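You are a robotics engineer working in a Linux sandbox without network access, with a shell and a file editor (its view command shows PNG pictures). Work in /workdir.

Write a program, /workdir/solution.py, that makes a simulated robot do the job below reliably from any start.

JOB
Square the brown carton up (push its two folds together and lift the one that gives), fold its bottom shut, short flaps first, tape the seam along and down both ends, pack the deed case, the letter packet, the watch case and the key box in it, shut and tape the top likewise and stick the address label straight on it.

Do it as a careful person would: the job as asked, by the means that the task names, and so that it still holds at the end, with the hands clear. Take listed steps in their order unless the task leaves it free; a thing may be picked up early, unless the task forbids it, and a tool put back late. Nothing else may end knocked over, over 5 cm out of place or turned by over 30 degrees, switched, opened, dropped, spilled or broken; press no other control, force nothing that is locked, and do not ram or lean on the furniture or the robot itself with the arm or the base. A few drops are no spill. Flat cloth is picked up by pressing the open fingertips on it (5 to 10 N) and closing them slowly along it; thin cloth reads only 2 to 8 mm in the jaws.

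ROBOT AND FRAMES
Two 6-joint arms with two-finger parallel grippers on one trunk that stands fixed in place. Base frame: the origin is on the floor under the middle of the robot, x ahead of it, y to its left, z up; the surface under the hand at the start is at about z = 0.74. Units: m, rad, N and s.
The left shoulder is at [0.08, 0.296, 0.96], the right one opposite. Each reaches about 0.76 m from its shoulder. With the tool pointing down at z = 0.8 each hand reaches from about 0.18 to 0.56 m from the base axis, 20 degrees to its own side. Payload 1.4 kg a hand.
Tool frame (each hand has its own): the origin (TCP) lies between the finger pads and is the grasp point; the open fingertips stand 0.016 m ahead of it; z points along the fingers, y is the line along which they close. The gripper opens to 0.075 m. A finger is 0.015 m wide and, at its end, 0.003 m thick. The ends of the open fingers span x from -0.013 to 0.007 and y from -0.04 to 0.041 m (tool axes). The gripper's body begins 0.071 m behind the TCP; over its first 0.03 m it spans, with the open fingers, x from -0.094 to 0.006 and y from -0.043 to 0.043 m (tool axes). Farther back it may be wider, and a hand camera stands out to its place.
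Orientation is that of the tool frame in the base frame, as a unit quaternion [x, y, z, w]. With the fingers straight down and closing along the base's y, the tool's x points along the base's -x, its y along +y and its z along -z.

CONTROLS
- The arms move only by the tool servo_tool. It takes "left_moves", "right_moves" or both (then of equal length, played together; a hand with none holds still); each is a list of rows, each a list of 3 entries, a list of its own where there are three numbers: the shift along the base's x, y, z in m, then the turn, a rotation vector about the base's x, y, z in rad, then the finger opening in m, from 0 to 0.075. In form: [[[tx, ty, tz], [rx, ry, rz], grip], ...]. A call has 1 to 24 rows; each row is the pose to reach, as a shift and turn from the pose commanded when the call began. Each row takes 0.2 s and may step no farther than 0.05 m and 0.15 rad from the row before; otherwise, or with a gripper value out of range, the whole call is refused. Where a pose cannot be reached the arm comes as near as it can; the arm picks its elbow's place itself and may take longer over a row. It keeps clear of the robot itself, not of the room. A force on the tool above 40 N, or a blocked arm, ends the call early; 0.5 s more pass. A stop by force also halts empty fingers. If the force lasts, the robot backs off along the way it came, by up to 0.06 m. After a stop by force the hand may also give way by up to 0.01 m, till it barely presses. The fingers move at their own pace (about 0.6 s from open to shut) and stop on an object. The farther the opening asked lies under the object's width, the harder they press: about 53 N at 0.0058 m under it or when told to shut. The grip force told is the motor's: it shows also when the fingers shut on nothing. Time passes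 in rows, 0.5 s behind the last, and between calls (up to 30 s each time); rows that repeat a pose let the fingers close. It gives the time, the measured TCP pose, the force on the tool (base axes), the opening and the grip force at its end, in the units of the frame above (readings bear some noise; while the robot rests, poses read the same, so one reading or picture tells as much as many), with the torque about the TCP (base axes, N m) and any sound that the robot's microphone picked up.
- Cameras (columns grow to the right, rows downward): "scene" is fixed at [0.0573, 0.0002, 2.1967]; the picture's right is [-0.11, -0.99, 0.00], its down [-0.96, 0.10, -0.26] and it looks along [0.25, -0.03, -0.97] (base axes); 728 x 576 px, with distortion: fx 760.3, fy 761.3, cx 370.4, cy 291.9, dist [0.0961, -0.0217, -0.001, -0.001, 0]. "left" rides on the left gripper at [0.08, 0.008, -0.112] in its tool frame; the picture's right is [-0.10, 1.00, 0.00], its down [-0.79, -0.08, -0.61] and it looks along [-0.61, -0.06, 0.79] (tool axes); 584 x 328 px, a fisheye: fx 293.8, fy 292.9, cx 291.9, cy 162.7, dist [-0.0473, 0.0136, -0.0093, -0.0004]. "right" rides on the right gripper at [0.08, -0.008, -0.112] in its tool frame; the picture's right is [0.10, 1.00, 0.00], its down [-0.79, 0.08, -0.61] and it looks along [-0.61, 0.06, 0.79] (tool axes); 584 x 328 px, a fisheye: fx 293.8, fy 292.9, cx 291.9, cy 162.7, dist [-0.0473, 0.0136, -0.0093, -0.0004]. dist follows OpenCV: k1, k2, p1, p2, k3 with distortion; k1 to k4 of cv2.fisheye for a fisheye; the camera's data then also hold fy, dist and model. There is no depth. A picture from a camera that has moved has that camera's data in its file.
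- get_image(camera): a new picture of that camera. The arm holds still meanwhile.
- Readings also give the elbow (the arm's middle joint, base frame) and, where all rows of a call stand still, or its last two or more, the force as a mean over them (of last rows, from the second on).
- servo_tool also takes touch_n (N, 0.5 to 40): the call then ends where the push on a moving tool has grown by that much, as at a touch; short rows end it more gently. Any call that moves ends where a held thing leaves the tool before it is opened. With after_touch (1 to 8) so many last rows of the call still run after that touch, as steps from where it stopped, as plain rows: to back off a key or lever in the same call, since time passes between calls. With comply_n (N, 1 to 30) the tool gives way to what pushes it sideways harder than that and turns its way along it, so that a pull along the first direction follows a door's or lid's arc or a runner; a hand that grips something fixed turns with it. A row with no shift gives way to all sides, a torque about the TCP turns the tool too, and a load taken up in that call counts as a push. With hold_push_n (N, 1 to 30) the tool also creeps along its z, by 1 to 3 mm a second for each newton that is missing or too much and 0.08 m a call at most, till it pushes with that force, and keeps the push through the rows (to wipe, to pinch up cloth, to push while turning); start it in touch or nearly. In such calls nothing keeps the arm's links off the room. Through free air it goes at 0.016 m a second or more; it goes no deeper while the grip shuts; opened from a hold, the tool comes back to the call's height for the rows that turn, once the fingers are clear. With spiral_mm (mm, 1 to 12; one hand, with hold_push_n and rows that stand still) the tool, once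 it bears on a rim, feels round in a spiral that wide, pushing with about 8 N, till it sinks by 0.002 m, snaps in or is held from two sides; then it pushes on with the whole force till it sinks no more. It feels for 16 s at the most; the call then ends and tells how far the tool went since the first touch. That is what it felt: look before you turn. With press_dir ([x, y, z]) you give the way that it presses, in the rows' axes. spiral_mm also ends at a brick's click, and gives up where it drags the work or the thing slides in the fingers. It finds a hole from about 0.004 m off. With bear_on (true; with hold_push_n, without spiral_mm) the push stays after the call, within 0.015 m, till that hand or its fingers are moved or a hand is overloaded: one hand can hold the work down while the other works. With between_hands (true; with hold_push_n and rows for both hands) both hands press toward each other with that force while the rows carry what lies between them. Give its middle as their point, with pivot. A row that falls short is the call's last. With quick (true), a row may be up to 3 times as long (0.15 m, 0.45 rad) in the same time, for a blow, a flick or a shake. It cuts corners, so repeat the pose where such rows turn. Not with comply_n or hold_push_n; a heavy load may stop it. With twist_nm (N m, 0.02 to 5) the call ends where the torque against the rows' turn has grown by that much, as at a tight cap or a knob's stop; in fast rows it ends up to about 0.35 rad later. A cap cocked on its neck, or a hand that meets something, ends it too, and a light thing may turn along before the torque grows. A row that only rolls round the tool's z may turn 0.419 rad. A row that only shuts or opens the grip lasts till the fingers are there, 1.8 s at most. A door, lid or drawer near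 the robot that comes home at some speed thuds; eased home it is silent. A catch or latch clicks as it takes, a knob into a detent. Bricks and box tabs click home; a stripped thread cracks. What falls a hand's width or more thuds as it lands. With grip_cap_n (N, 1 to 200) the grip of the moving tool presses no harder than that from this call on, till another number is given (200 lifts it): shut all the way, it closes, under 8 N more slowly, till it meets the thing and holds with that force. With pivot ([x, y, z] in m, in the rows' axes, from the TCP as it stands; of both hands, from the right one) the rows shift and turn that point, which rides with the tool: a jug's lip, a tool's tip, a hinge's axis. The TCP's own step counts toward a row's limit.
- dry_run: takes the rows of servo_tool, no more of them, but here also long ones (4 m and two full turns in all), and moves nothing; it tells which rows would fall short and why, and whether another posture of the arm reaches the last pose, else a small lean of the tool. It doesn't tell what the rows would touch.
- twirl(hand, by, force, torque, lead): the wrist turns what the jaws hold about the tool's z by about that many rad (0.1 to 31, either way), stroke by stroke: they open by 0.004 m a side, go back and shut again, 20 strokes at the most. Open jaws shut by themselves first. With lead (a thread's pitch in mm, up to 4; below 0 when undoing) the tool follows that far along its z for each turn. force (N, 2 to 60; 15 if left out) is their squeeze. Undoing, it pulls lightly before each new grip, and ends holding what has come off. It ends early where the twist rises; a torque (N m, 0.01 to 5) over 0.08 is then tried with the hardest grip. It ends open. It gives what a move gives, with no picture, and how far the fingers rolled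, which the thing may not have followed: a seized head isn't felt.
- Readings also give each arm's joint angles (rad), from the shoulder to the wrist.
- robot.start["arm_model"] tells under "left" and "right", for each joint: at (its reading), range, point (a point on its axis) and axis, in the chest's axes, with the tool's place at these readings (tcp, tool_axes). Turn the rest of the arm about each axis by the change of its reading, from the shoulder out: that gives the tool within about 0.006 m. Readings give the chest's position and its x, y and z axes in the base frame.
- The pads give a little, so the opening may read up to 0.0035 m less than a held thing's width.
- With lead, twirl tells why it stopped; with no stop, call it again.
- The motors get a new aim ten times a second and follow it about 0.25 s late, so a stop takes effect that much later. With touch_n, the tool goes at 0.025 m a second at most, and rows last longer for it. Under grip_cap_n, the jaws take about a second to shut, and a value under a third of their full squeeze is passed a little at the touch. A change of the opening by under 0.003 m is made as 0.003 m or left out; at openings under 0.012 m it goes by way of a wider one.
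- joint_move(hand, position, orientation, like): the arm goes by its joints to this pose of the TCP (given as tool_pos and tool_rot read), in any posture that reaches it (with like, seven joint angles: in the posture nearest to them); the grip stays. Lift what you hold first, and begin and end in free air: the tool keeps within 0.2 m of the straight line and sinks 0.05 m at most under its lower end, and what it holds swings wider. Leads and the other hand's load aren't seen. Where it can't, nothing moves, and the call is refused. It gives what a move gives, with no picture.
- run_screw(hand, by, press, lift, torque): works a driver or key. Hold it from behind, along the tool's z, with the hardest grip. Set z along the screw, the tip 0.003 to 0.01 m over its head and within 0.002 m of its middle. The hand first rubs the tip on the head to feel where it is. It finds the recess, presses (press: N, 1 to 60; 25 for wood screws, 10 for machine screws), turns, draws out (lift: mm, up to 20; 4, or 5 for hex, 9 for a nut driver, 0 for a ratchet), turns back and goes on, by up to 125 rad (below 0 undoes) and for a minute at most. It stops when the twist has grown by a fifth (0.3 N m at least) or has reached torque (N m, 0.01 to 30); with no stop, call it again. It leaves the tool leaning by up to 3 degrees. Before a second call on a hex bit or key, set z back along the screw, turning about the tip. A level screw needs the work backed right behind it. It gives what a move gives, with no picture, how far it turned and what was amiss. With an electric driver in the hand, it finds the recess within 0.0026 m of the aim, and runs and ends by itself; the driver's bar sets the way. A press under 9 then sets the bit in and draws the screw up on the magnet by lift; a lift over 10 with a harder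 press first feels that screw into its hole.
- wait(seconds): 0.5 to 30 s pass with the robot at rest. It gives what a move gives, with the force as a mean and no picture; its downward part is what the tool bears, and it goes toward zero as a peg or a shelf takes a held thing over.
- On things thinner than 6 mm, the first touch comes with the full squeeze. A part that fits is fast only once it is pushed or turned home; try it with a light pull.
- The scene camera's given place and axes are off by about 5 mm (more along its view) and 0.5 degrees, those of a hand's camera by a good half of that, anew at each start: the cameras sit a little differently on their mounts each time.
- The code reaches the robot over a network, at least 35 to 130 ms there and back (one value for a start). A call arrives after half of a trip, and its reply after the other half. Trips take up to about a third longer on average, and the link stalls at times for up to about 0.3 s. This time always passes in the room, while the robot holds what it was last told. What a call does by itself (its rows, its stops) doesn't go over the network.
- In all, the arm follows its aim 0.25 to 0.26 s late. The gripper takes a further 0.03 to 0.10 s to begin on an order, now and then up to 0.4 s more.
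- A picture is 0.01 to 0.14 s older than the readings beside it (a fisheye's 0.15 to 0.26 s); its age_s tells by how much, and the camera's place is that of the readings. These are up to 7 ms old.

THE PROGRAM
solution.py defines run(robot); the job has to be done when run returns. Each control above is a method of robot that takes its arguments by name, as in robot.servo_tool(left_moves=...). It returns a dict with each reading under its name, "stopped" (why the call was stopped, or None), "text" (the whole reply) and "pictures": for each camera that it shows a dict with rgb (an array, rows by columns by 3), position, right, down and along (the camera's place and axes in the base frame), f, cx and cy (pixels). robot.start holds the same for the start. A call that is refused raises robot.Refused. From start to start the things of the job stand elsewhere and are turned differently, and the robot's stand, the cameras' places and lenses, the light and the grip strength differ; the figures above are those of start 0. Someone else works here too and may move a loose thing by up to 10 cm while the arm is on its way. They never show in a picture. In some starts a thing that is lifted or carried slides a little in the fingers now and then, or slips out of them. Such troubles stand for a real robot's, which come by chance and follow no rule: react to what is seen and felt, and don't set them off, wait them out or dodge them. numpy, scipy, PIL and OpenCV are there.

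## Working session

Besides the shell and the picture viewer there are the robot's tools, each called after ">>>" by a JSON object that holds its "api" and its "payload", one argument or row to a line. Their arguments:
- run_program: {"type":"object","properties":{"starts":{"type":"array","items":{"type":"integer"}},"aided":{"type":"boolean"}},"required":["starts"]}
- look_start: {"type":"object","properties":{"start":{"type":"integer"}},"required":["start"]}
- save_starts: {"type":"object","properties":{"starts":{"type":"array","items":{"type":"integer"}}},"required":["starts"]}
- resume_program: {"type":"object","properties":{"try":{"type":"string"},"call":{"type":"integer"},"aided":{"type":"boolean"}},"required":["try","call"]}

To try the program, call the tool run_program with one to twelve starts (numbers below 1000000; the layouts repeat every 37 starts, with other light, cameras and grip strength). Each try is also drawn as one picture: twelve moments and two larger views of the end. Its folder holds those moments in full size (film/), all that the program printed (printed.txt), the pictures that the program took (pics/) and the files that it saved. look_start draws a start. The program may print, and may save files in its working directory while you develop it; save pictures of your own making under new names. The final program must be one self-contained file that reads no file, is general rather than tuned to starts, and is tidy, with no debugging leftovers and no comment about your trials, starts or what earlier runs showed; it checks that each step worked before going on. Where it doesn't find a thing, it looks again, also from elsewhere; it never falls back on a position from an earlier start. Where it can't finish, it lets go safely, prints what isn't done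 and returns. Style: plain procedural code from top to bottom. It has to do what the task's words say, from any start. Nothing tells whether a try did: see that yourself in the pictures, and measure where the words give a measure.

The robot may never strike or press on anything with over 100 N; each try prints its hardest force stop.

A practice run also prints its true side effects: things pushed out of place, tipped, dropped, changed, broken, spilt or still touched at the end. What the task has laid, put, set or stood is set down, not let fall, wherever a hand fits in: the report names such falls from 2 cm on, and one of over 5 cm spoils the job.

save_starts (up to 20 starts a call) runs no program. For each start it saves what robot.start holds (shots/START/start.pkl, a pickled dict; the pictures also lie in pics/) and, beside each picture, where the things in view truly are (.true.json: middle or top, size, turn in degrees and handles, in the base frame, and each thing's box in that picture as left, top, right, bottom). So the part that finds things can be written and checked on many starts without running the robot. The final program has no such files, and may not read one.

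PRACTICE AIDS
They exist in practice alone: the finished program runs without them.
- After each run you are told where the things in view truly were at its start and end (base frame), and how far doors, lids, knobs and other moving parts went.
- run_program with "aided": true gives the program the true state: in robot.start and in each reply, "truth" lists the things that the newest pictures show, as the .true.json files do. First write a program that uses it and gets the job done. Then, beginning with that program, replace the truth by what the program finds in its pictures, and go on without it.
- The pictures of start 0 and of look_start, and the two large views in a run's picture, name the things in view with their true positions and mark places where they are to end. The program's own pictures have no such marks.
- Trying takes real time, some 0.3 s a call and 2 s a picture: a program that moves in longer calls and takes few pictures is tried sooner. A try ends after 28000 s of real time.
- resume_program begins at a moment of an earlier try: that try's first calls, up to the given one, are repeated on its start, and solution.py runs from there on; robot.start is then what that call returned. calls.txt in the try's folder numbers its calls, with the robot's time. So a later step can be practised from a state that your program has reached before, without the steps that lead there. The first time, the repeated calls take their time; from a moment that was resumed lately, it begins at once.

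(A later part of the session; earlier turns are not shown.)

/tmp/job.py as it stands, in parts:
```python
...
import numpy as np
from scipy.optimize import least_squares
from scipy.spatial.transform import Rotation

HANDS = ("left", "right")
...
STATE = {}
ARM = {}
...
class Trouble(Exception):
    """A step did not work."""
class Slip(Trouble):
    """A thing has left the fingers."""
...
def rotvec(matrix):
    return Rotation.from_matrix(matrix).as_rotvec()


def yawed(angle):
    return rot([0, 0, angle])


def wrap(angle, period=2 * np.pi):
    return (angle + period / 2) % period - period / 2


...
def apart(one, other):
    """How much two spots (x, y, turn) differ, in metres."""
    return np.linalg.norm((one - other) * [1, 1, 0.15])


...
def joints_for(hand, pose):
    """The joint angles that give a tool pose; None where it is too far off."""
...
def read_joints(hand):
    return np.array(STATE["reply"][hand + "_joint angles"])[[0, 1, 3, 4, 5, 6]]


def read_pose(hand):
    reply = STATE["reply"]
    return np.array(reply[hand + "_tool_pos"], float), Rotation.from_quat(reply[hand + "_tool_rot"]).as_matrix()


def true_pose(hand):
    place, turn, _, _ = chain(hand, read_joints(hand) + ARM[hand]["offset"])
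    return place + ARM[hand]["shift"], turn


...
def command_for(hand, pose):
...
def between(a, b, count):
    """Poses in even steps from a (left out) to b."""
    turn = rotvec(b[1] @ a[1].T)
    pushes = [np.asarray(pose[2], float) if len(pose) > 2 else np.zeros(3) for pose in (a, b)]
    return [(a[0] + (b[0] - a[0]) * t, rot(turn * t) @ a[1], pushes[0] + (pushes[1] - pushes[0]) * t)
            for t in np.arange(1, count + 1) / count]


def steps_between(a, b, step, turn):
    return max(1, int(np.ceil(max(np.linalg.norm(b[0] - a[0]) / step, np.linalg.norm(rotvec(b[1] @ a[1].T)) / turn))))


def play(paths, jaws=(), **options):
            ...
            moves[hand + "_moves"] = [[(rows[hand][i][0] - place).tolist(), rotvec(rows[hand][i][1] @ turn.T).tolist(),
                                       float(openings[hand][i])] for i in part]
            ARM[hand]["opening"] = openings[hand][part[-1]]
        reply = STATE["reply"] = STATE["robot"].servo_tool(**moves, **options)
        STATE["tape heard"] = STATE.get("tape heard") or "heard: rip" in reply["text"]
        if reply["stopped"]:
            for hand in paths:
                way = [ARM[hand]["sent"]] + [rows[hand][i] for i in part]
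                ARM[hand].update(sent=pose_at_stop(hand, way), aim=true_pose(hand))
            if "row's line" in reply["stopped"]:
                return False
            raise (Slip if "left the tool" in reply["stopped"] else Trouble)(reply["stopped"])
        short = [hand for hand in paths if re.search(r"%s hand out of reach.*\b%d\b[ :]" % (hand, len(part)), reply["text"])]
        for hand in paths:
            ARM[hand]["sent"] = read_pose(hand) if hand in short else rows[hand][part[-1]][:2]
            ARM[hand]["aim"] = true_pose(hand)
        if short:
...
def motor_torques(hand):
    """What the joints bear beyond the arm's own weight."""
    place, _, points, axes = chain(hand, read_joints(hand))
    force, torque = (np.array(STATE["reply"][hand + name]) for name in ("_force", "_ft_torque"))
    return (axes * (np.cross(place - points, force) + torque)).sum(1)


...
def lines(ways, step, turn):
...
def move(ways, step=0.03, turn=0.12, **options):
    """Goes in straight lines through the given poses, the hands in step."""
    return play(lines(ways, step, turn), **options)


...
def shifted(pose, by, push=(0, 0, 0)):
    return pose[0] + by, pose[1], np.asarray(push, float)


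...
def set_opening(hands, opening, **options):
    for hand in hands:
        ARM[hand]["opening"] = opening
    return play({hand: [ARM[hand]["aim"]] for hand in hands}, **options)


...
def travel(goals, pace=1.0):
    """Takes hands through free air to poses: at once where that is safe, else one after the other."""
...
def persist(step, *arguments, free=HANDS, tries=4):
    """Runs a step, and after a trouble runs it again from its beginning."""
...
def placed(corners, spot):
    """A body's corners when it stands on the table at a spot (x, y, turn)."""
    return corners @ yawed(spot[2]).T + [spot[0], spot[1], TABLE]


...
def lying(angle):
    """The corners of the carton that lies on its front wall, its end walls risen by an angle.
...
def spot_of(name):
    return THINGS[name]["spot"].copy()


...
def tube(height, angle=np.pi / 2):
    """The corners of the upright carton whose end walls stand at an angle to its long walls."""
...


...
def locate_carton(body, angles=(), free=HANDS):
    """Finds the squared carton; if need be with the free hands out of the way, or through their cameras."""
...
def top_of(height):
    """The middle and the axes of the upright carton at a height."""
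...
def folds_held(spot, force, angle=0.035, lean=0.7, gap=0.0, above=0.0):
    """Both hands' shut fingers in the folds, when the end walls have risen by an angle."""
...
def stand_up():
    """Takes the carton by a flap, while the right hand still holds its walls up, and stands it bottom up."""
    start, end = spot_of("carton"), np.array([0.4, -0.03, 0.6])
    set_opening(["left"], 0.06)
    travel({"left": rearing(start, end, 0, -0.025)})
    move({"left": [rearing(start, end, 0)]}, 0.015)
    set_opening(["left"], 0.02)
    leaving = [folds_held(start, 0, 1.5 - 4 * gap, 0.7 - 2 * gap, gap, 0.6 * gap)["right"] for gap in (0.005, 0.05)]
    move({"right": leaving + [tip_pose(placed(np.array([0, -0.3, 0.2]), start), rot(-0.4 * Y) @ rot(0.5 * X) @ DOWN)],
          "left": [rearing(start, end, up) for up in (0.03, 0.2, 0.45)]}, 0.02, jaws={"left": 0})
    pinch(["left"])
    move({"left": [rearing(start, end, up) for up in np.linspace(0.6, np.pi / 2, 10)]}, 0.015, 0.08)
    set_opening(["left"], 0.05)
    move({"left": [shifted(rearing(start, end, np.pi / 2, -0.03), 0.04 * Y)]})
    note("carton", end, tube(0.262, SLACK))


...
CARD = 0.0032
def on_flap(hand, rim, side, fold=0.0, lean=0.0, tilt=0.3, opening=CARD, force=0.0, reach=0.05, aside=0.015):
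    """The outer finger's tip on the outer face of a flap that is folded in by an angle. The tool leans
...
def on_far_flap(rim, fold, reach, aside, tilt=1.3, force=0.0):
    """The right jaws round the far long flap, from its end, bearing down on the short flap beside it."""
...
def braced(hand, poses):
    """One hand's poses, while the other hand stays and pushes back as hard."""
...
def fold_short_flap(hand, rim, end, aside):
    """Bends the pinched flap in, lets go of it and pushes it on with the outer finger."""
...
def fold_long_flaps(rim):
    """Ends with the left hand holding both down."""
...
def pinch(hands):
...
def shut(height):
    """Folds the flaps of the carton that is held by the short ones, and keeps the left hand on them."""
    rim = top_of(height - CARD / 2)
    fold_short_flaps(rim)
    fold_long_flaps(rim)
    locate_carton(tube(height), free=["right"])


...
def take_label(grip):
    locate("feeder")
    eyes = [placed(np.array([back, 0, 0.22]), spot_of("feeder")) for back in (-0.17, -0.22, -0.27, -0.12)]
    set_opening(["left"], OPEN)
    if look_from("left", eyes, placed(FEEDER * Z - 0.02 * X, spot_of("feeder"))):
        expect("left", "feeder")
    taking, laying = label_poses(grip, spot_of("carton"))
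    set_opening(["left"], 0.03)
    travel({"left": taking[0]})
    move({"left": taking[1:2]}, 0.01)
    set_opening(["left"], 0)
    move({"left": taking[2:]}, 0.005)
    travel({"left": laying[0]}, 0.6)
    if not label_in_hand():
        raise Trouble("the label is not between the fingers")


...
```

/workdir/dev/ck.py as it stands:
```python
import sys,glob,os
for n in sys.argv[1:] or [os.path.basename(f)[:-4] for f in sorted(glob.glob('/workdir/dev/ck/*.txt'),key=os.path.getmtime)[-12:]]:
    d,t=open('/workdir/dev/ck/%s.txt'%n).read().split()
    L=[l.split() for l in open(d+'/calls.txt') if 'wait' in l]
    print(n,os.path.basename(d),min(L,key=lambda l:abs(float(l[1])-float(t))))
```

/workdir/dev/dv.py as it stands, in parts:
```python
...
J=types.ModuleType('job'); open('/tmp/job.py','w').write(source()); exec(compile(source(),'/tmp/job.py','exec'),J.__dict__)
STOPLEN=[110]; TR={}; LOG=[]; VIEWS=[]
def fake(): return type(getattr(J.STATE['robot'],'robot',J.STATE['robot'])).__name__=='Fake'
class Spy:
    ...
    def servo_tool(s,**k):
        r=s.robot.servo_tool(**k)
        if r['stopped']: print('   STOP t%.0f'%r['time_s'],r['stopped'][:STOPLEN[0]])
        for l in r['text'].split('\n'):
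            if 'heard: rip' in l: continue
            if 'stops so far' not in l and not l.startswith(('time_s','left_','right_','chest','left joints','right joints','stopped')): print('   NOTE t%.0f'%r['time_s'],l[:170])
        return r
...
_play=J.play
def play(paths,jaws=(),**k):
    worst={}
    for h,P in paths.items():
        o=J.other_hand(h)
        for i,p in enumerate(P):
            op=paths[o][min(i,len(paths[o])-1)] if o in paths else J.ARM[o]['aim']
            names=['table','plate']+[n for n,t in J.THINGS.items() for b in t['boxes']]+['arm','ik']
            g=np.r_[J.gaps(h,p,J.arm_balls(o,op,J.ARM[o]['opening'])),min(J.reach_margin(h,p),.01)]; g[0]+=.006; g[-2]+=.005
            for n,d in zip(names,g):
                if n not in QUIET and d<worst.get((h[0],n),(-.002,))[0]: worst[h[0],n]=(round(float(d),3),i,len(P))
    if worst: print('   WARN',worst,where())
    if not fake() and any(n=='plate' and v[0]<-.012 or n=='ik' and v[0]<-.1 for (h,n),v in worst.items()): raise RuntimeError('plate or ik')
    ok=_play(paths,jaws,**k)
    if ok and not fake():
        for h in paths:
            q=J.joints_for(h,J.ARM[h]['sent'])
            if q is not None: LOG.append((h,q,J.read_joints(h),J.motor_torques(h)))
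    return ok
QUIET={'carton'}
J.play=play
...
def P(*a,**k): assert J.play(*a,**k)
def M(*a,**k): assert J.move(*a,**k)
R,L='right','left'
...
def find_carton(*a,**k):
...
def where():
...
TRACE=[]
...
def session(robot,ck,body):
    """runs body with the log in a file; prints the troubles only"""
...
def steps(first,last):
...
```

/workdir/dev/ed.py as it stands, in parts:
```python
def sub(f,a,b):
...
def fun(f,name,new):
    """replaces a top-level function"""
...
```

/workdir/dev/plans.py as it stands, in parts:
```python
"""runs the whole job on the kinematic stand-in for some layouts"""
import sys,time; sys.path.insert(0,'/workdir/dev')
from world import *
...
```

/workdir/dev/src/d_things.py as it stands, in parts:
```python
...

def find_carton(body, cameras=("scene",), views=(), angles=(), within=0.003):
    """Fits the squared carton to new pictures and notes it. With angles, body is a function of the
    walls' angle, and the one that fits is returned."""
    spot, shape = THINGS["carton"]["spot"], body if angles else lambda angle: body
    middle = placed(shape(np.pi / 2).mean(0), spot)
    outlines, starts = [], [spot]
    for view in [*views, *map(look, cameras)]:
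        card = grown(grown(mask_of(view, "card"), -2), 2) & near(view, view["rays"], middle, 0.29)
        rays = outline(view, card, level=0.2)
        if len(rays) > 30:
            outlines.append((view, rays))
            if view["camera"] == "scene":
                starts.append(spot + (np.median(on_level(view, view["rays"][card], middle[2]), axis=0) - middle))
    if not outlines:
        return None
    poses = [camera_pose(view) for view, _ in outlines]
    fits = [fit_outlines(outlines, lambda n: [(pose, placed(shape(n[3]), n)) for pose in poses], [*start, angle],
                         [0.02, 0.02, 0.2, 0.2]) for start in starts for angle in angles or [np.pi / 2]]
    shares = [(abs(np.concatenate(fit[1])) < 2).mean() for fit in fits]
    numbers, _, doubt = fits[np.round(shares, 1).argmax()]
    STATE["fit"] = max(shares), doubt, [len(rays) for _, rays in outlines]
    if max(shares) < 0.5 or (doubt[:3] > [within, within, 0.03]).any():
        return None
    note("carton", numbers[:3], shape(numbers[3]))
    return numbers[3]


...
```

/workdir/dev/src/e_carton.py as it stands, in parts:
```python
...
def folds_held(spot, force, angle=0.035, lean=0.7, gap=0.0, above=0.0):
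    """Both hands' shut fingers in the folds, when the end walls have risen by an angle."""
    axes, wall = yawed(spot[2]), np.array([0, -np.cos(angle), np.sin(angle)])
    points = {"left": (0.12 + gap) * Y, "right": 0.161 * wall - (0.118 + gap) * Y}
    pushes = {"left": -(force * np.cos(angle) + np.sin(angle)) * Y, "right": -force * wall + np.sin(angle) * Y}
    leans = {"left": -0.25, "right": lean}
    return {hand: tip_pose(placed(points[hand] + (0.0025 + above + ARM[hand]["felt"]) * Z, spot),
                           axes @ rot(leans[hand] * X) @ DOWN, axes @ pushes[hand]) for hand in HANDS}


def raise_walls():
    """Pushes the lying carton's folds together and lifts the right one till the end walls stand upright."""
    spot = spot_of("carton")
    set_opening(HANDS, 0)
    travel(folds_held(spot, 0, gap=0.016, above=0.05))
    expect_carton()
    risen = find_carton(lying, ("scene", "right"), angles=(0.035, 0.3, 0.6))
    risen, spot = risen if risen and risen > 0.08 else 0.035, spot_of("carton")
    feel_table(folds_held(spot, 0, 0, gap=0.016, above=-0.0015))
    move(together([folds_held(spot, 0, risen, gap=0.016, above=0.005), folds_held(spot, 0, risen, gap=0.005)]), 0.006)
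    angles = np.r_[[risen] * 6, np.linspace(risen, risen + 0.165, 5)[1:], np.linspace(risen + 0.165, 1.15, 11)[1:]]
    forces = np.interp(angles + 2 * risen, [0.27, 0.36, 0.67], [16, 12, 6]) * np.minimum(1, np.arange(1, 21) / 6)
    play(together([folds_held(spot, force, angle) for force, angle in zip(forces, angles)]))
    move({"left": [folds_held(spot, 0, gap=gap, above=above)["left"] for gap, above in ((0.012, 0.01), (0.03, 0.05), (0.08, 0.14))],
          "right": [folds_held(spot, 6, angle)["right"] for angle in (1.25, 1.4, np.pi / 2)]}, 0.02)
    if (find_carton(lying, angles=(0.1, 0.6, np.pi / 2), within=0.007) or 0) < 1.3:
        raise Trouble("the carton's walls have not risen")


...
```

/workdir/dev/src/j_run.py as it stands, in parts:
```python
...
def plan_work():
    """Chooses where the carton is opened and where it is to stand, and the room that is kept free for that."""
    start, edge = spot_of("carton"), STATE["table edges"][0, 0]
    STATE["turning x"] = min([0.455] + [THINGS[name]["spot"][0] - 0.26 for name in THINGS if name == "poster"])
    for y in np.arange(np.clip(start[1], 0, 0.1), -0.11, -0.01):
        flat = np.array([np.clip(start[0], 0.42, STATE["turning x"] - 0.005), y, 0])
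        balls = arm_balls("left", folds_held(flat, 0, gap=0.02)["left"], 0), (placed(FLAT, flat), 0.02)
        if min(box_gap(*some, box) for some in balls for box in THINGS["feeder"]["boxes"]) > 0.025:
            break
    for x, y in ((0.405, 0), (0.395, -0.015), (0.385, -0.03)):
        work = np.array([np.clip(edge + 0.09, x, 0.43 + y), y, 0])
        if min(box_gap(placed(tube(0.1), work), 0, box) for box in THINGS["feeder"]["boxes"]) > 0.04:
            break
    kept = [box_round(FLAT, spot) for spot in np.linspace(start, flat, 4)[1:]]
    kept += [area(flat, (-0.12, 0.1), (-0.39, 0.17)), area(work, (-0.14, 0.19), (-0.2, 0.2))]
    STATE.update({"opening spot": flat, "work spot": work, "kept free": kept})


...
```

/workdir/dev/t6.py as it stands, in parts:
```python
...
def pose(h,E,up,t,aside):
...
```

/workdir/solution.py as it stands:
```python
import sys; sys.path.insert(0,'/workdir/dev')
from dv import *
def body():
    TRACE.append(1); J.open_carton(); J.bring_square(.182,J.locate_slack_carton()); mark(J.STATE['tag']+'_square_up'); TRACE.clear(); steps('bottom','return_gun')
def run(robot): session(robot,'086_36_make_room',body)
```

```bash
cd /workdir && cat > /tmp/e.py <<'EOF'
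import sys; sys.path.insert(0,'/workdir/dev')
from ed import *
sub('e','leans = {"left": -0.25, "right": lean}','leans = {"left": -np.interp(angle, [0.9, 1.5], [0.25, 0.6]), "right": lean}')
sub('e','np.linspace(risen + 0.165, 1.15, 11)[1:]','np.linspace(risen + 0.165, np.pi / 2, 16)[1:]')
sub('e','np.arange(1, 21)','np.arange(1, 26)')
sub('e','''    move({"left": [folds_held(spot, 0, gap=gap, above=above)["left"] for gap, above in ((0.012, 0.01), (0.03, 0.05), (0.08, 0.14))],
          "right": [folds_held(spot, 6, angle)["right"] for angle in (1.25, 1.4, np.pi / 2)]}, 0.02)
''','''    move({"left": [folds_held(spot, 0, np.pi / 2, gap=gap, above=above)["left"][:2]
                   for gap, above in ((0.013, 0.006), (0.025, 0.06), (0.07, 0.14))]}, 0.02)
''')
sub('j','''folds_held(flat, 0, gap=0.02)["left"], 0), (placed(FLAT, flat), 0.02)''','''folds_held(flat, 0, np.pi / 2)["left"], 0), (placed(FLAT, flat), 0.02)''')
EOF
python /tmp/e.py; python dev/plans.py '[36]' bottom
```

```text
== 36
   flat [0.431 0.1   0.   ] work [0.405 0.    0.   ] gun [ 0.27 -0.46  0.55] 0.035
   t 146 cpu 5
```

>>> {"api": "resume_program", "payload": {
  "try": "086_start36",
  "call": 75,
  "aided": true
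}}

```text
start 36: the program ran to its end; ended at 164 s after 33 calls; force stops 0; side effects: cp carton right is still touched; picture: runs/089_start36/film.png
truly, at the start (base frame, m): deed case middle [0.474, -0.37, 0.758], turned -39.0 degrees; brown carton inside top [0.39, 0.174, 0.823], turned -100.0 degrees; letter packet middle [0.293, 0.429, 0.752], turned -104.0 degrees; watch case middle [0.303, 0.592, 0.756], turned 78.0 degrees; key box middle [0.4, 0.414, 0.753], turned -67.0 degrees; address label middle [0.579, 0.429, 0.815], turned -61.0 degrees; brown carton back bottom flap middle [0.315, 0.026, 0.751], turned to 0.0 degrees (shut 90.0, open 0.0); brown carton right bottom flap middle [0.312, -0.015, 0.745], turned to -0.0 degrees (shut 90.0, open 0.0); brown carton back wall middle [0.405, 0.009, 0.751], turned to 178.0 degrees (shut 90.0, open 0.0); brown carton front bottom flap middle [0.344, 0.183, 0.742], turned to 0.0 degrees (shut 90.0, open 0.0); brown carton left bottom flap middle [0.355, 0.222, 0.748], turned to 0.0 degrees (shut 90.0, open 0.0); brown carton back top flap middle [0.495, -0.007, 0.751], turned to 0.0 degrees (shut 90.0, open 0.0); brown carton left wall middle [0.441, 0.206, 0.748], turned to 2.0 degrees (shut 90.0, open 0.0); brown carton front top flap middle [0.524, 0.15, 0.742], turned to 0.0 degrees (shut 90.0, open 0.0); brown carton left top flap middle [0.527, 0.19, 0.748], turned to 0.0 degrees (shut 90.0, open 0.0); red tape gun middle [0.508, -0.207, 0.769], turned -5.0 degrees
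truly, at the end (base frame, m): brown carton middle [0.43, 0.112, 0.742], turned -91.0 degrees; deed case middle [0.474, -0.37, 0.758], turned -39.0 degrees; letter packet middle [0.293, 0.429, 0.752], turned -104.0 degrees; watch case middle [0.303, 0.592, 0.756], turned 78.0 degrees; key box middle [0.4, 0.414, 0.753], turned -67.0 degrees; address label middle [0.579, 0.429, 0.815], turned -61.0 degrees; brown carton right wall middle [0.429, -0.007, 0.824], turned to 92.2 degrees (shut 90.0, open 0.0); brown carton left wall middle [0.432, 0.237, 0.824], turned to 92.2 degrees (shut 90.0, open 0.0); brown carton left bottom flap middle [0.344, 0.238, 0.824], turned to 0.2 degrees (shut 90.0, open 0.0); brown carton right bottom flap middle [0.342, -0.006, 0.824], turned to -0.0 degrees (shut 90.0, open 0.0); brown carton right top flap middle [0.517, -0.008, 0.824], turned to -0.0 degrees (shut 90.0, open 0.0); brown carton back wall middle [0.431, 0.118, 0.905], turned to 87.8 degrees (shut 90.0, open 0.0); brown carton left top flap middle [0.519, 0.236, 0.824], turned to 0.0 degrees (shut 90.0, open 0.0); brown carton back bottom flap middle [0.339, 0.119, 0.905], turned to 0.4 degrees (shut 90.0, open 0.0); brown carton back top flap middle [0.522, 0.117, 0.905], turned to 0.0 degrees (shut 90.0, open 0.0); brown carton front bottom flap middle [0.339, 0.113, 0.742], turned to 0.1 degrees (shut 90.0, open 0.0)
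truly, parts that move: brown carton back bottom flap turns from 90 (shut) to 0 (open) degrees: 0 at the start, 0 to 0.4 on the way, 0.4 at the end; brown carton right bottom flap turns from 90 (shut) to 0 (open) degrees: -0 at the start, -0 to -0 on the way, -0 at the end; brown carton back wall turns from 90 (shut) to 0 (open) degrees: 178 at the start, 87.1 to 178 on the way, 87.8 at the end; brown carton front bottom flap turns from 90 (shut) to 0 (open) degrees: 0 at the start, 0 to 0.1 on the way, 0.1 at the end; brown carton left bottom flap turns from 90 (shut) to 0 (open) degrees: 0 at the start, 0 to 0.2 on the way, 0.2 at the end; brown carton back top flap turns from 90 (shut) to 0 (open) degrees: 0 at the start, 0 to 0 on the way, 0 at the end; brown carton left wall turns from 90 (shut) to 0 (open) degrees: 2 at the start, 2 to 92.9 on the way, 92.2 at the end; brown carton front top flap turns from 90 (shut) to 0 (open) degrees: 0 at the start, 0 to 0 on the way, 0 at the end
FAILED t163 Trouble("the carton's walls have not risen") body:4 open_carton:1098 raise_walls:1028
```

```bash
cd /workdir && grep -A90 felt runs/089*/log.txt | cut -c1-190
```

```text
  felt l -1.7 r -2.3
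   > open_carton:1098 raise_walls:1021 l[0 0 0] w0.000 r[ 0 -1  2] w0.000 t154 [0.1, 0.4, 0.6] [0.5, 0.3, -0.2] a [2.0] l[0.431, 0.151, 0.748] r[0.428, -0.089, 0.745]
   > open_carton:1098 raise_walls:1024 l[-1  4  0] w0.000 r[2 1 0] w0.000 t161 [0.6, 5.0, 5.8] [-0.4, -2.2, 5.8] a [92.9] l[0.432, 0.237, 0.826] r[0.429, -0.007, 0.824]
   > open_carton:1098 raise_walls:1025 l[ 0 -1 -4] w0.000 t163 [-0.8, 0.1, -0.3] [0.7, -1.2, 6.4] a [92.2] l[0.432, 0.237, 0.824] r[0.429, -0.007, 0.824]
  carton t163 None [ 0.434  0.108 -0.009] 0.98 [ 0.682  7.098  4.625 44.709] true ([0.386, 0.112, 0.823], -91.0)
FAILED t163 Trouble("the carton's walls have not risen") body:4 open_carton:1098 raise_walls:1028
end C [0.43, 0.112, 0.742] yaw -91.0 tilt 0 | I [0.386, 0.112, 0.823] | lewa 92 | riwa 92
```

```bash
cd /workdir && cat > /tmp/e.py <<'EOF'
import sys; sys.path.insert(0,'/workdir/dev')
from ed import *
sub('d',', angles=(), within=0.003):',', angles=()):')
sub('d','[within, within, 0.03]','[0.003, 0.003, 0.03]')
sub('e','''    if (find_carton(lying, angles=(0.1, 0.6, np.pi / 2), within=0.007) or 0) < 1.3:''','''    if not find_carton(lying(np.pi / 2)) or apart(spot_of("carton"), spot) > 0.025:''')
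EOF
python /tmp/e.py; python dev/plans.py '[36]' bottom
```

```text
== 36
   flat [0.431 0.1   0.   ] work [0.405 0.    0.   ] gun [ 0.27 -0.46  0.55] 0.035
   t 146 cpu 6
```

>>> {"api": "resume_program", "payload": {
  "try": "086_start36",
  "call": 75,
  "aided": true
}}

```text
start 36: the program ran to its end; ended at 174 s after 41 calls; force stops 0; side effects: cp carton back bottom is still touched; picture: runs/090_start36/film.png
truly, at the start (base frame, m): deed case middle [0.474, -0.37, 0.758], turned -39.0 degrees; brown carton inside top [0.39, 0.174, 0.823], turned -100.0 degrees; letter packet middle [0.293, 0.429, 0.752], turned -104.0 degrees; watch case middle [0.303, 0.592, 0.756], turned 78.0 degrees; key box middle [0.4, 0.414, 0.753], turned -67.0 degrees; address label middle [0.579, 0.429, 0.815], turned -61.0 degrees; brown carton back bottom flap middle [0.315, 0.026, 0.751], turned to 0.0 degrees (shut 90.0, open 0.0); brown carton right bottom flap middle [0.312, -0.015, 0.745], turned to -0.0 degrees (shut 90.0, open 0.0); brown carton back wall middle [0.405, 0.009, 0.751], turned to 178.0 degrees (shut 90.0, open 0.0); brown carton front bottom flap middle [0.344, 0.183, 0.742], turned to 0.0 degrees (shut 90.0, open 0.0); brown carton left bottom flap middle [0.355, 0.222, 0.748], turned to 0.0 degrees (shut 90.0, open 0.0); brown carton back top flap middle [0.495, -0.007, 0.751], turned to 0.0 degrees (shut 90.0, open 0.0); brown carton left wall middle [0.441, 0.206, 0.748], turned to 2.0 degrees (shut 90.0, open 0.0); brown carton front top flap middle [0.524, 0.15, 0.742], turned to 0.0 degrees (shut 90.0, open 0.0); brown carton left top flap middle [0.527, 0.19, 0.748], turned to 0.0 degrees (shut 90.0, open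 0.0); red tape gun middle [0.508, -0.207, 0.769], turned -5.0 degrees
truly, at the end (base frame, m): brown carton middle [0.424, 0.191, 0.755], turned -93.0 degrees; deed case middle [0.474, -0.37, 0.758], turned -39.0 degrees; letter packet middle [0.293, 0.429, 0.752], turned -104.0 degrees; watch case middle [0.303, 0.592, 0.756], turned 78.0 degrees; key box middle [0.4, 0.414, 0.753], turned -67.0 degrees; address label middle [0.579, 0.429, 0.815], turned -61.0 degrees; brown carton back bottom flap middle [0.345, 0.116, 0.908], turned to -2.8 degrees (shut 90.0, open 0.0); brown carton right bottom flap middle [0.336, 0.034, 0.834], turned to 0.0 degrees (shut 90.0, open 0.0); brown carton right wall middle [0.423, 0.029, 0.825], turned to 59.9 degrees (shut 90.0, open 0.0); brown carton back wall middle [0.435, 0.111, 0.896], turned to 120.1 degrees (shut 90.0, open 0.0); brown carton right top flap middle [0.51, 0.025, 0.815], turned to -0.0 degrees (shut 90.0, open 0.0); brown carton back top flap middle [0.526, 0.106, 0.886], turned to 0.0 degrees (shut 90.0, open 0.0); brown carton front bottom flap middle [0.334, 0.196, 0.765], turned to 0.4 degrees (shut 90.0, open 0.0); brown carton left bottom flap middle [0.35, 0.277, 0.836], turned to 0.2 degrees (shut 90.0, open 0.0); brown carton left wall middle [0.436, 0.272, 0.826], turned to 59.9 degrees (shut 90.0, open 0.0); brown carton front top flap middle [0.515, 0.186, 0.746], turned to 0.7 degrees (shut 90.0, open 0.0)
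truly, parts that move: brown carton back bottom flap turns from 90 (shut) to 0 (open) degrees: 0 at the start, -2.8 to 1.1 on the way, -2.8 at the end; brown carton right bottom flap turns from 90 (shut) to 0 (open) degrees: -0 at the start, -0 to -0 on the way, 0 at the end; brown carton back wall turns from 90 (shut) to 0 (open) degrees: 178 at the start, 87.2 to 178 on the way, 120.1 at the end; brown carton front bottom flap turns from 90 (shut) to 0 (open) degrees: 0 at the start, 0 to 0.4 on the way, 0.4 at the end; brown carton left bottom flap turns from 90 (shut) to 0 (open) degrees: 0 at the start, 0 to 0.2 on the way, 0.2 at the end; brown carton back top flap turns from 90 (shut) to 0 (open) degrees: 0 at the start, 0 to 0 on the way, 0 at the end; brown carton left wall turns from 90 (shut) to 0 (open) degrees: 2 at the start, 2 to 92.8 on the way, 59.9 at the end; brown carton front top flap turns from 90 (shut) to 0 (open) degrees: 0 at the start, 0 to 0.7 on the way, 0.7 at the end
FAILED t174 Slip('stopped in row 1 (left hand): the held thing left the tool; the commanded pose is now the measured one') body:4 open_carton:1099 stand_up:1047
```

```bash
cd /workdir && grep -A90 felt runs/090*/log.txt | tail -n +5 | cut -c1-190
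```

```text
  carton t162 90 [ 0.436  0.117 -0.011] 0.98 [  0.682   0.414   5.004 200.   ] true ([0.386, 0.113, 0.823], -91.0)
   > stand_up:1044 set_opening:302 l[ 1  0 -3] w0.060 t164 [0.1, 0.1, -0.3] [0.7, -1.6, 6.1] a [92.1] l[0.431, 0.237, 0.824] r[0.429, -0.006, 0.824]
   > stand_up:1045 travel:383 l[ 0 -2 -1] w0.060 t170 [0.0, 0.2, 0.8] [1.7, -1.1, 6.6] a [92.1] r[0.429, -0.006, 0.824] b[0.43, 0.119, 0.905]
   > open_carton:1099 stand_up:1046 l[-1 -1  2] w0.060 t172 [-1.9, 0.4, 1.5] [-0.2, -1.5, 7.3] a [92.1] l[0.432, 0.237, 0.824] r[0.429, -0.006, 0.824] bb 1
   STOP t174 stopped in row 1 (left hand): the held thing left the tool; the commanded pose is now the measured one
   > stand_up:1047 set_opening:302 l[0 0 0] w0.020 t174 [0.0, -0.3, 0.5] [0.0, -0.4, 0.5] a [62.6] l[0.433, 0.272, 0.826] r[0.424, 0.028, 0.825] bb -3
FAILED t174 Slip('stopped in row 1 (left hand): the held thing left the tool; the commanded pose is now the measured one') body:4 open_carton:1099 stand_up:1047 set_opening:302 play:37 play:
end C [0.424, 0.191, 0.755] yaw -93.0 tilt 6 | I [0.389, 0.193, 0.841] | babo -3 | lewa 60 | riwa 60
```

```bash
cd /workdir && cat > /tmp/e.py <<'EOF'
import sys; sys.path.insert(0,'/workdir/dev')
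from ed import *
fun('a','play','''
def send(rows, options):
    """One call of the servo with rows (position, axes, opening). Tells how many of them are done."""
    moves, count = {}, len(next(iter(rows.values())))
    for hand in rows:
        place, axes = ARM[hand]["sent"]
        moves[hand + "_moves"] = [[(row[0] - place).tolist(), rotvec(row[1] @ axes.T).tolist(), float(row[2])] for row in rows[hand]]
    reply = STATE["reply"] = STATE["robot"].servo_tool(**moves, **options)
    STATE["tape heard"] = STATE.get("tape heard") or "heard: rip" in reply["text"]
    short = [hand for hand in rows if re.search(r"%s hand out of reach.*\\b%d\\b[ :]" % (hand, count), reply["text"])]
    stop = re.search(r"row (\\d+) \\((left|right)", reply["stopped"] or "")
    count = int(stop[1]) if stop else count
    for hand in rows:
        ARM[hand].update(sent=rows[hand][count - 1][:2], opening=rows[hand][count - 1][2], aim=true_pose(hand))
    for hand in HANDS if reply["stopped"] else short:
        ARM[hand]["sent"] = read_pose(hand)
    if stop and "left the tool" in reply["stopped"]:
        if ARM[stop[2]]["opening"] < 0.002:
            raise Slip("a thing has slipped out of the %s hand" % stop[2])
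        return count - 1
    if reply["stopped"] or short:
        raise Trouble(reply["stopped"] or "the %s arm fell short" % short[0])
    return count


def play(paths, jaws=(), **options):
    """Runs lists of poses, one list a hand, side by side, while the jaws named go evenly to new openings."""
    rows, last = {hand: [] for hand in paths}, {hand: ARM[hand]["sent"] for hand in paths}
    for i in range(max(map(len, paths.values()))):
        ahead = {hand: command_for(hand, path[min(i, len(path) - 1)]) for hand, path in paths.items()}
        count = max(steps_between(last[hand], ahead[hand], 0.048, 0.147) for hand in paths)
        for hand in paths:
            rows[hand] += between(last[hand], ahead[hand], count)
        last = ahead
    for hand, poses in rows.items():
        openings = np.linspace(ARM[hand]["opening"], dict(jaws).get(hand, ARM[hand]["opening"]), len(poses) + 1)[1:]
        rows[hand] = [(*pose[:2], opening) for pose, opening in zip(poses, openings)]
    while any(rows.values()):
        lead = max(steps_between(ARM[hand]["sent"], rest[0], 0.0481, 0.1471) for hand, rest in rows.items())
        rows = {hand: [(*pose[:2], rest[0][2]) for pose in between(ARM[hand]["sent"], rest[0][:2], lead)] + rest[1:]
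                for hand, rest in rows.items()}
        total = max(map(len, rows.values()))
        done = send({hand: rest[:int(np.ceil(total / np.ceil(total / 24)))] for hand, rest in rows.items()}, options)
        rows = {hand: rest[done:] for hand, rest in rows.items()}
    for hand, path in paths.items():
        ARM[hand]["aim"] = path[-1]
''')
fun('a','motor_torques',''); fun('a','pose_at_stop','')
sub('a','    return play(lines(ways, step, turn), **options)','    play(lines(ways, step, turn), **options)')
sub('a','    return play({hand: [ARM[hand]["aim"]] for hand in hands}, **options)','    play({hand: [ARM[hand]["aim"]] for hand in hands}, **options)')
sub('a','from scipy.optimize import least_squares\n','')
sub('e','set_opening(["left"], 0.02)','set_opening(["left"], 0.03)')
sub('dev/dv.py','''    ok=_play(paths,jaws,**k)
    if ok and not fake():
        for h in paths:
            q=J.joints_for(h,J.ARM[h]['sent'])
            if q is not None: LOG.append((h,q,J.read_joints(h),J.motor_torques(h)))
    return ok
''','''    _play(paths,jaws,**k); return True
''')
sub('dev/dv.py','''        if r['stopped']: print('   STOP t%.0f'%r['time_s'],r['stopped'][:STOPLEN[0]])''','''        if r['stopped']: print('   STOP t%.0f'%r['time_s'],r['stopped'][:STOPLEN[0]],where(),*['%s %s F%s<-%s'%(h[0]+'*'*(h+'_moves' in k),((r[h+'_tool_pos']-J.ARM[h]['sent'][0])*1000).round(),r[h+'_force'],J.STATE['reply'][h+'_force']) for h in J.HANDS])''')
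sub('dev/dv.py','def M(*a,**k): assert J.move(*a,**k)','def M(*a,**k): J.move(*a,**k)')
EOF
python /tmp/e.py; grep -n "touch_n\|Slip" dev/src/*.py; python dev/plans.py '[36]' bottom; grep -h "STOP" runs/*/printed.txt | sed 's/t[0-9]* //; s/[0-9]\+/N/g' | cut -c1-330 | sort | uniq -c | sort -rn | head -12
```

```text
dev/src/a_core.py:31:class Slip(Trouble):
dev/src/a_core.py:231:            raise Slip("a thing has slipped out of the %s hand" % stop[2])
== 36
   flat [0.431 0.1   0.   ] work [0.405 0.    0.   ] gun [ 0.27 -0.46  0.55] 0.035
   t 146 cpu 7
      7    STOP stopped in row N (left hand): the force on the tool passed its limit at N N (the readings are from after the 
      5    STOP stopped in row N (right hand): the force on the tool passed its limit at N N (the readings are from after the
      5    STOP stopped in row N (right hand): the force on the tool passed its limit at N N (the readings are from after th
      5    STOP stopped in row N (righhand): the force on the tool changed by as much as was asked; the commanded pose now lies on the row's line, as far along as t
      3    STOP stopped in row N (left hand): the force on the tool passed its limit at N N (the readings are from 
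      3    STOP stopped in row N (lefhand): the force on the tool changed by as much as was asked; the commanded pose now lies on the row's line, as far along as th
      2    STOP stopped in row N (righhand): the force on the tool passed its limit at N N (the readings are from after the stop); the commanded pose is now the me
      1    STOP stopped in row N (righhand): the held thing left the tool; the commanded pose is now the measured one
      1    STOP stopped in row N (left hand): the force on the tool passed its limit at N N (the readings are from after the stop); the commanded pose is now the measured one
      1    STOP stopped in row N (lefhand): the force on the tool passed its limit at N N (the readings are from after the stop); the commanded pose is now the mea
      1    STOP stopped in row N (lefhand): the force on the tool passed its limit at N N (the readings are from after the stop) (hand on the robot's body); the co
```

>>> {"api": "resume_program", "payload": {
  "try": "086_start36",
  "call": 75,
  "aided": true
}}

```text
start 36: the program ran to its end; ended at 217 s after 73 calls; force stops 0; side effects: cp carton left bottom is still touched; cp carton right bottom is still touched; picture: runs/091_start36/film.png
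truly, at the start (base frame, m): deed case middle [0.474, -0.37, 0.758], turned -39.0 degrees; brown carton inside top [0.39, 0.174, 0.823], turned -100.0 degrees; letter packet middle [0.293, 0.429, 0.752], turned -104.0 degrees; watch case middle [0.303, 0.592, 0.756], turned 78.0 degrees; key box middle [0.4, 0.414, 0.753], turned -67.0 degrees; address label middle [0.579, 0.429, 0.815], turned -61.0 degrees; brown carton back bottom flap middle [0.315, 0.026, 0.751], turned to 0.0 degrees (shut 90.0, open 0.0); brown carton right bottom flap middle [0.312, -0.015, 0.745], turned to -0.0 degrees (shut 90.0, open 0.0); brown carton back wall middle [0.405, 0.009, 0.751], turned to 178.0 degrees (shut 90.0, open 0.0); brown carton front bottom flap middle [0.344, 0.183, 0.742], turned to 0.0 degrees (shut 90.0, open 0.0); brown carton left bottom flap middle [0.355, 0.222, 0.748], turned to 0.0 degrees (shut 90.0, open 0.0); brown carton back top flap middle [0.495, -0.007, 0.751], turned to 0.0 degrees (shut 90.0, open 0.0); brown carton left wall middle [0.441, 0.206, 0.748], turned to 2.0 degrees (shut 90.0, open 0.0); brown carton front top flap middle [0.524, 0.15, 0.742], turned to 0.0 degrees (shut 90.0, open 0.0); brown carton left top flap middle [0.527, 0.19, 0.748], turned to 0.0 degrees (shut 90.0, open 0.0); red tape gun middle [0.508, -0.207, 0.769], turned -5.0 degrees
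truly, at the end (base frame, m): brown carton middle [0.336, -0.004, 0.871], turned -82.0 degrees; deed case middle [0.474, -0.37, 0.758], turned -39.0 degrees; brown carton inside top [0.417, 0.008, 0.916], turned -82.0 degrees; letter packet middle [0.293, 0.429, 0.752], turned -104.0 degrees; watch case middle [0.303, 0.592, 0.756], turned 78.0 degrees; key box middle [0.4, 0.414, 0.753], turned -67.0 degrees; address label middle [0.579, 0.429, 0.815], turned -61.0 degrees; brown carton left bottom flap middle [0.4, 0.124, 0.959], turned to 0.9 degrees (shut 90.0, open 0.0); brown carton right bottom flap middle [0.431, -0.077, 0.926], turned to 79.4 degrees (shut 90.0, open 0.0); brown carton right wall middle [0.435, -0.117, 0.871], turned to 87.2 degrees (shut 90.0, open 0.0); brown carton back bottom flap middle [0.501, 0.012, 0.963], turned to -3.1 degrees (shut 90.0, open 0.0); brown carton back wall middle [0.499, 0.012, 0.871], turned to 92.8 degrees (shut 90.0, open 0.0); brown carton left wall middle [0.4, 0.124, 0.872], turned to 87.2 degrees (shut 90.0, open 0.0); brown carton front bottom flap middle [0.336, -0.004, 0.963], turned to 0.2 degrees (shut 90.0, open 0.0); brown carton right top flap middle [0.435, -0.116, 0.784], turned to 0.7 degrees (shut 90.0, open 0.0); brown carton back top flap middle [0.499, 0.012, 0.78], turned to 0.5 degrees (shut 90.0, open 0.0)
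truly, parts that move: brown carton back bottom flap turns from 90 (shut) to 0 (open) degrees: 0 at the start, -4.2 to 3.9 on the way, -3.1 at the end; brown carton right bottom flap turns from 90 (shut) to 0 (open) degrees: -0 at the start, -0.1 to 133.4 on the way, 79.4 at the end; brown carton back wall turns from 90 (shut) to 0 (open) degrees: 178 at the start, 87.5 to 178 on the way, 92.8 at the end; brown carton front bottom flap turns from 90 (shut) to 0 (open) degrees: 0 at the start, 0 to 0.4 on the way, 0.2 at the end; brown carton left bottom flap turns from 90 (shut) to 0 (open) degrees: 0 at the start, 0 to 4.9 on the way, 0.9 at the end; brown carton back top flap turns from 90 (shut) to 0 (open) degrees: 0 at the start, 0 to 0.7 on the way, 0.5 at the end; brown carton left wall turns from 90 (shut) to 0 (open) degrees: 2 at the start, 2 to 92.5 on the way, 87.2 at the end; brown carton front top flap turns from 90 (shut) to 0 (open) degrees: 0 at the start, 0 to 1.5 on the way, 1 at the end
FAILED t217 Trouble('a flap is not between the fingers') body:4 steps:243 shut:1316 fold_short_flaps:1253 pinch:1286
```

```bash
cd /workdir && grep -A120 felt runs/091*/log.txt | tail -n +8 | cut -c1-190
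```

```text
   > open_carton:1090 stand_up:1037 l[-1 -1  2] w0.060 t172 [-2.0, 0.8, 1.8] [0.7, -1.1, 7.3] a [91.9] l[0.43, 0.229, 0.824] r[0.429, -0.015, 0.824] bb 1
   > stand_up:1038 set_opening:293 l[ 4 -3 11] w0.031 t173 [1.2, -0.1, 1.9] [1.9, -1.1, 7.9] a [92.2] l[0.427, 0.23, 0.824] r[0.429, -0.014, 0.824] bb 4
   > open_carton:1090 stand_up:1040 r[ 1 -1  0] w0.000 l[ 0  2 -1] w0.003 t176 [-1.1, 0.6, -0.2] [2.0, -0.1, 0.9] a [35.80000000000001] l[0.46, 0.196, 0.851] r[0.465, -0.046, 0.843] bb -3
   > pinch:1284 set_opening:293 l[ 0  2 -2] w0.003 t177 [-1.5, 0.6, 0.8] [0.6, -0.6, 0.8] a [35.80000000000001] l[0.46, 0.196, 0.851] r[0.465, -0.046, 0.843] bb -3
   > open_carton:1090 stand_up:1043 l[ 5 -4  9] w0.003 t182 [0.0, -0.1, 7.6] [0.6, 0.5, 0.2] a [42.0] l[0.331, 0.074, 0.871] r[0.467, -0.126, 0.871] bb 2
   > stand_up:1044 set_opening:293 l[ 5 -3  7] w0.050 t183 [1.1, -0.4, 3.7] [0.9, 0.7, 0.4] a [42.5] l[0.331, 0.075, 0.871] r[0.466, -0.127, 0.872] bb 2
   > open_carton:1090 stand_up:1045 l[-1 -2 -1] w0.050 t184 [1.8, -1.5, 0.2] [0.5, -0.1, -0.5] a [43.2] l[0.33, 0.075, 0.871] r[0.463, -0.128, 0.871] bb 2
  carton t184 43 [ 0.4   -0.026  0.59 ] 0.72 [ 1.535  1.036  6.498 18.686] true ([0.385, 0.036, 0.916], -56.0) bb 2
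  carton t184 43 [ 0.4   -0.026  0.59 ] 0.73 [ 1.537  1.066  7.074 18.949] true ([0.385, 0.036, 0.916], -56.0) bb 2
   > take_short_flaps:1291 set_opening:293 l[-1 -2 -2] w0.050 r[ 0 -2 -2] w0.050 t186 [0.7, -0.2, -0.4] [-0.2, -0.3, -0.2] a [43.2] l[0.33, 0.075, 0.871] r[0.463, -0.128, 0.871] bb 2
   > take_short_flaps:1292 travel:374 l[2 1 1] w0.050 r[2 1 1] w0.050 t190 [0.4, -1.0, 1.1] [2.7, 1.6, 1.7] a [43.2] l[0.33, 0.075, 0.871] r[0.463, -0.128, 0.871] bb 2 lt -1
  carton t190 90 [ 0.402 -0.026  0.583] 0.61 [  1.015   1.186   7.145 200.   ] true ([0.385, 0.036, 0.916], -56.0) bb 2 lt -1
   > bring_square:1300 take_short_flaps:1294 l[0 0 1] w0.050 r[ 1  0 -1] w0.050 t191 [-0.5, 0.7, 0.1] [-1.7, -1.0, -0.8] a [43.2] l[0.33, 0.075, 0.871] r[0.463, -0.128, 0.871] bb 2 lt -1
   > pinch:1284 set_opening:293 l[-1  2  0] w0.003 r[ 1 -2  0] w0.003 t193 [0.1, -0.1, 0.1] [-0.2, -0.3, -0.2] a [41.7] l[0.328, 0.076, 0.872] r[0.466, -0.123, 0.871] lb 1 bb 1 lt -1
   > body:4 bring_square:1304 l[0 3 0] w0.003 r[ 1 -3  0] w0.003 t196 [0.3, -0.1, 1.3] [0.1, -0.9, 0.1] a [92.2] l[0.399, 0.123, 0.871] r[0.406, -0.121, 0.872] lb 1 rb 1 bb 1 lt -1
# bottom t198
FAILED t217 Trouble('a flap is not between the fingers') body:4 steps:243 shut:1316 fold_short_flaps:1253 pinch:1286
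end C [0.336, -0.004, 0.871] yaw -82.0 tilt 90 | I [0.417, 0.008, 0.916] | babo -3 | lewa 87 | ribo 79 | riwa 87
```

```bash
cd /workdir && cat > /tmp/e.py <<'EOF'
import sys; sys.path.insert(0,'/workdir/dev')
from ed import *
fun('f','fold_short_flaps','''
def take_far_flap(height):
    """The left hand, on its flap, takes the carton back to the work spot; the right one then pinches the far long flap."""
    locate_carton(tube(height + 0.08), free=["right"])
    spot, goal, (place, axes) = spot_of("carton"), STATE["work spot"], ARM["left"]["aim"][:2]
    turn = yawed(wrap(goal[2] - spot[2], np.pi))
    move({"left": [(placed(0 * Z, goal) + turn @ (place - placed(0 * Z, spot)), turn @ axes)]}, 0.01, 0.03)
    locate_carton(tube(height + 0.08), free=["right"])
    rim = top_of(height)
    set_opening(["right"], 0.045)
    travel({"right": on_far_flap(rim, 0, 0.055, 0.145, 1.15)})
    move({"right": [on_far_flap(rim, 0, 0.05, 0.065), on_far_flap(rim, 0, 0.01, 0.065, force=3)]}, 0.012)
    pinch(["right"])


def fold_short_flaps(height):
    """The right flap is creased far enough to stay down; the far long flap then comes over both and traps them."""
    rim = top_of(height)
    fold_short_flap("right", rim, 2.35, 0.015)
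    play(braced("right", [on_flap("right", rim, -Y, fold, 0.2, 0.1, 0.04, 0, 0.06) for fold in np.linspace(2.35, 0.5, 8)]))
    move({"right": [on_flap("right", rim, -Y, 0, 0.3, 0.3, 0.04, reach=0.1),
                    shifted(on_flap("right", rim, -Y, 0, 0.5, 0.3, 0.04, reach=0.08), -0.08 * Y)]})
    persist(take_far_flap, height, free=["right"])
    rim = top_of(height)
    fold_short_flap("left", rim, 1.65, 0.05)
    play({"right": [on_far_flap(rim, fold, 0.01, 0.065, force=3) for fold in np.linspace(0, 0.75, 9)]})
    move({"left": [on_flap("left", rim, Y, 1.2, 0.3, 0.1, 0.04, 0, 0.065, 0.05),
                   shifted(on_flap("left", rim, Y, 0, 0.5, 0.2, 0.04, reach=0.07, aside=0.04), 0.08 * Y)]})
''')
sub('f','''    rim = top_of(height - CARD / 2)
    fold_short_flaps(rim)
    fold_long_flaps(rim)
''','''    fold_short_flaps(height - CARD / 2)
    fold_long_flaps(top_of(height - CARD / 2))
''')
EOF
python /tmp/e.py; python dev/plans.py '[36]' bottom; python dev/ck.py | tail -1
cat > solution.py <<'EOF'
import sys; sys.path.insert(0,'/workdir/dev')
from dv import *
def body():
    TRACE.append(1); steps('bottom','bottom'); TRACE.clear(); steps('tape1','return_gun')
def run(robot): session(robot,'091_36_square_up',body)
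EOF
```

```text
== 36
   flat [0.431 0.1   0.   ] work [0.405 0.    0.   ] gun [ 0.27 -0.46  0.55] 0.035
   t 148 cpu 7
091_36_square_up 091_start36 ['139', '197.6', 's', 'wait']
```

>>> {"api": "resume_program", "payload": {
  "try": "091_start36",
  "call": 139,
  "aided": true
}}

```text
start 36: the program ran to its end; ended at 227 s after 29 calls; force stops 1, the hardest at 42 N; side effects: cp carton left bottom is still touched; cp carton back bottom is still touched; cp carton right bottom is still touched; picture: runs/092_start36/film.png
truly, at the start (base frame, m): deed case middle [0.474, -0.37, 0.758], turned -39.0 degrees; brown carton inside top [0.39, 0.174, 0.823], turned -100.0 degrees; letter packet middle [0.293, 0.429, 0.752], turned -104.0 degrees; watch case middle [0.303, 0.592, 0.756], turned 78.0 degrees; key box middle [0.4, 0.414, 0.753], turned -67.0 degrees; address label middle [0.579, 0.429, 0.815], turned -61.0 degrees; brown carton back bottom flap middle [0.315, 0.026, 0.751], turned to 0.0 degrees (shut 90.0, open 0.0); brown carton right bottom flap middle [0.312, -0.015, 0.745], turned to -0.0 degrees (shut 90.0, open 0.0); brown carton back wall middle [0.405, 0.009, 0.751], turned to 178.0 degrees (shut 90.0, open 0.0); brown carton front bottom flap middle [0.344, 0.183, 0.742], turned to 0.0 degrees (shut 90.0, open 0.0); brown carton left bottom flap middle [0.355, 0.222, 0.748], turned to 0.0 degrees (shut 90.0, open 0.0); brown carton back top flap middle [0.495, -0.007, 0.751], turned to 0.0 degrees (shut 90.0, open 0.0); brown carton left wall middle [0.441, 0.206, 0.748], turned to 2.0 degrees (shut 90.0, open 0.0); brown carton front top flap middle [0.524, 0.15, 0.742], turned to 0.0 degrees (shut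 90.0, open 0.0); brown carton left top flap middle [0.527, 0.19, 0.748], turned to 0.0 degrees (shut 90.0, open 0.0); red tape gun middle [0.508, -0.207, 0.769], turned -5.0 degrees
truly, at the end (base frame, m): brown carton middle [0.321, -0.022, 0.871], turned -86.0 degrees; deed case middle [0.474, -0.37, 0.758], turned -39.0 degrees; letter packet middle [0.293, 0.429, 0.752], turned -104.0 degrees; watch case middle [0.303, 0.592, 0.756], turned 78.0 degrees; key box middle [0.4, 0.414, 0.753], turned -67.0 degrees; address label middle [0.579, 0.429, 0.815], turned -61.0 degrees; brown carton left bottom flap middle [0.398, 0.077, 0.943], turned to 51.7 degrees (shut 90.0, open 0.0); brown carton back bottom flap middle [0.484, -0.004, 0.963], turned to -0.1 degrees (shut 90.0, open 0.0); brown carton right bottom flap middle [0.407, -0.096, 0.931], turned to 71.8 degrees (shut 90.0, open 0.0); brown carton front bottom flap middle [0.32, -0.022, 0.963], turned to -1.5 degrees (shut 90.0, open 0.0); brown carton back wall middle [0.484, -0.004, 0.871], turned to 87.4 degrees (shut 90.0, open 0.0); brown carton left wall middle [0.394, 0.109, 0.871], turned to 92.6 degrees (shut 90.0, open 0.0); brown carton right wall middle [0.411, -0.134, 0.871], turned to 92.6 degrees (shut 90.0, open 0.0); brown carton back top flap middle [0.485, -0.004, 0.78], turned to -0.8 degrees (shut 90.0, open 0.0); brown carton left top flap middle [0.394, 0.11, 0.784], turned to -1.2 degrees (shut 90.0, open 0.0); brown carton right top flap middle [0.411, -0.134, 0.784], turned to 0.7 degrees (shut 90.0, open 0.0)
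truly, parts that move: brown carton back bottom flap turns from 90 (shut) to 0 (open) degrees: 0 at the start, -3.3 to 3.9 on the way, -0.1 at the end; brown carton right bottom flap turns from 90 (shut) to 0 (open) degrees: -0 at the start, -0.1 to 132.2 on the way, 71.8 at the end; brown carton back wall turns from 90 (shut) to 0 (open) degrees: 178 at the start, 87.3 to 178 on the way, 87.4 at the end; brown carton front bottom flap turns from 90 (shut) to 0 (open) degrees: 0 at the start, -1.6 to 0.4 on the way, -1.5 at the end; brown carton left bottom flap turns from 90 (shut) to 0 (open) degrees: 0 at the start, 0 to 51.7 on the way, 51.7 at the end; brown carton back top flap turns from 90 (shut) to 0 (open) degrees: 0 at the start, -0.8 to 1.8 on the way, -0.8 at the end; brown carton left wall turns from 90 (shut) to 0 (open) degrees: 2 at the start, 2 to 92.7 on the way, 92.6 at the end; brown carton front top flap turns from 90 (shut) to 0 (open) degrees: 0 at the start, 0 to 1.4 on the way, 1.3 at the end
FAILED t227 Trouble('stopped in row 10 (left hand): the force on the tool passed its limit at 42 N (the readings are from after the stop); the commanded pose is
```

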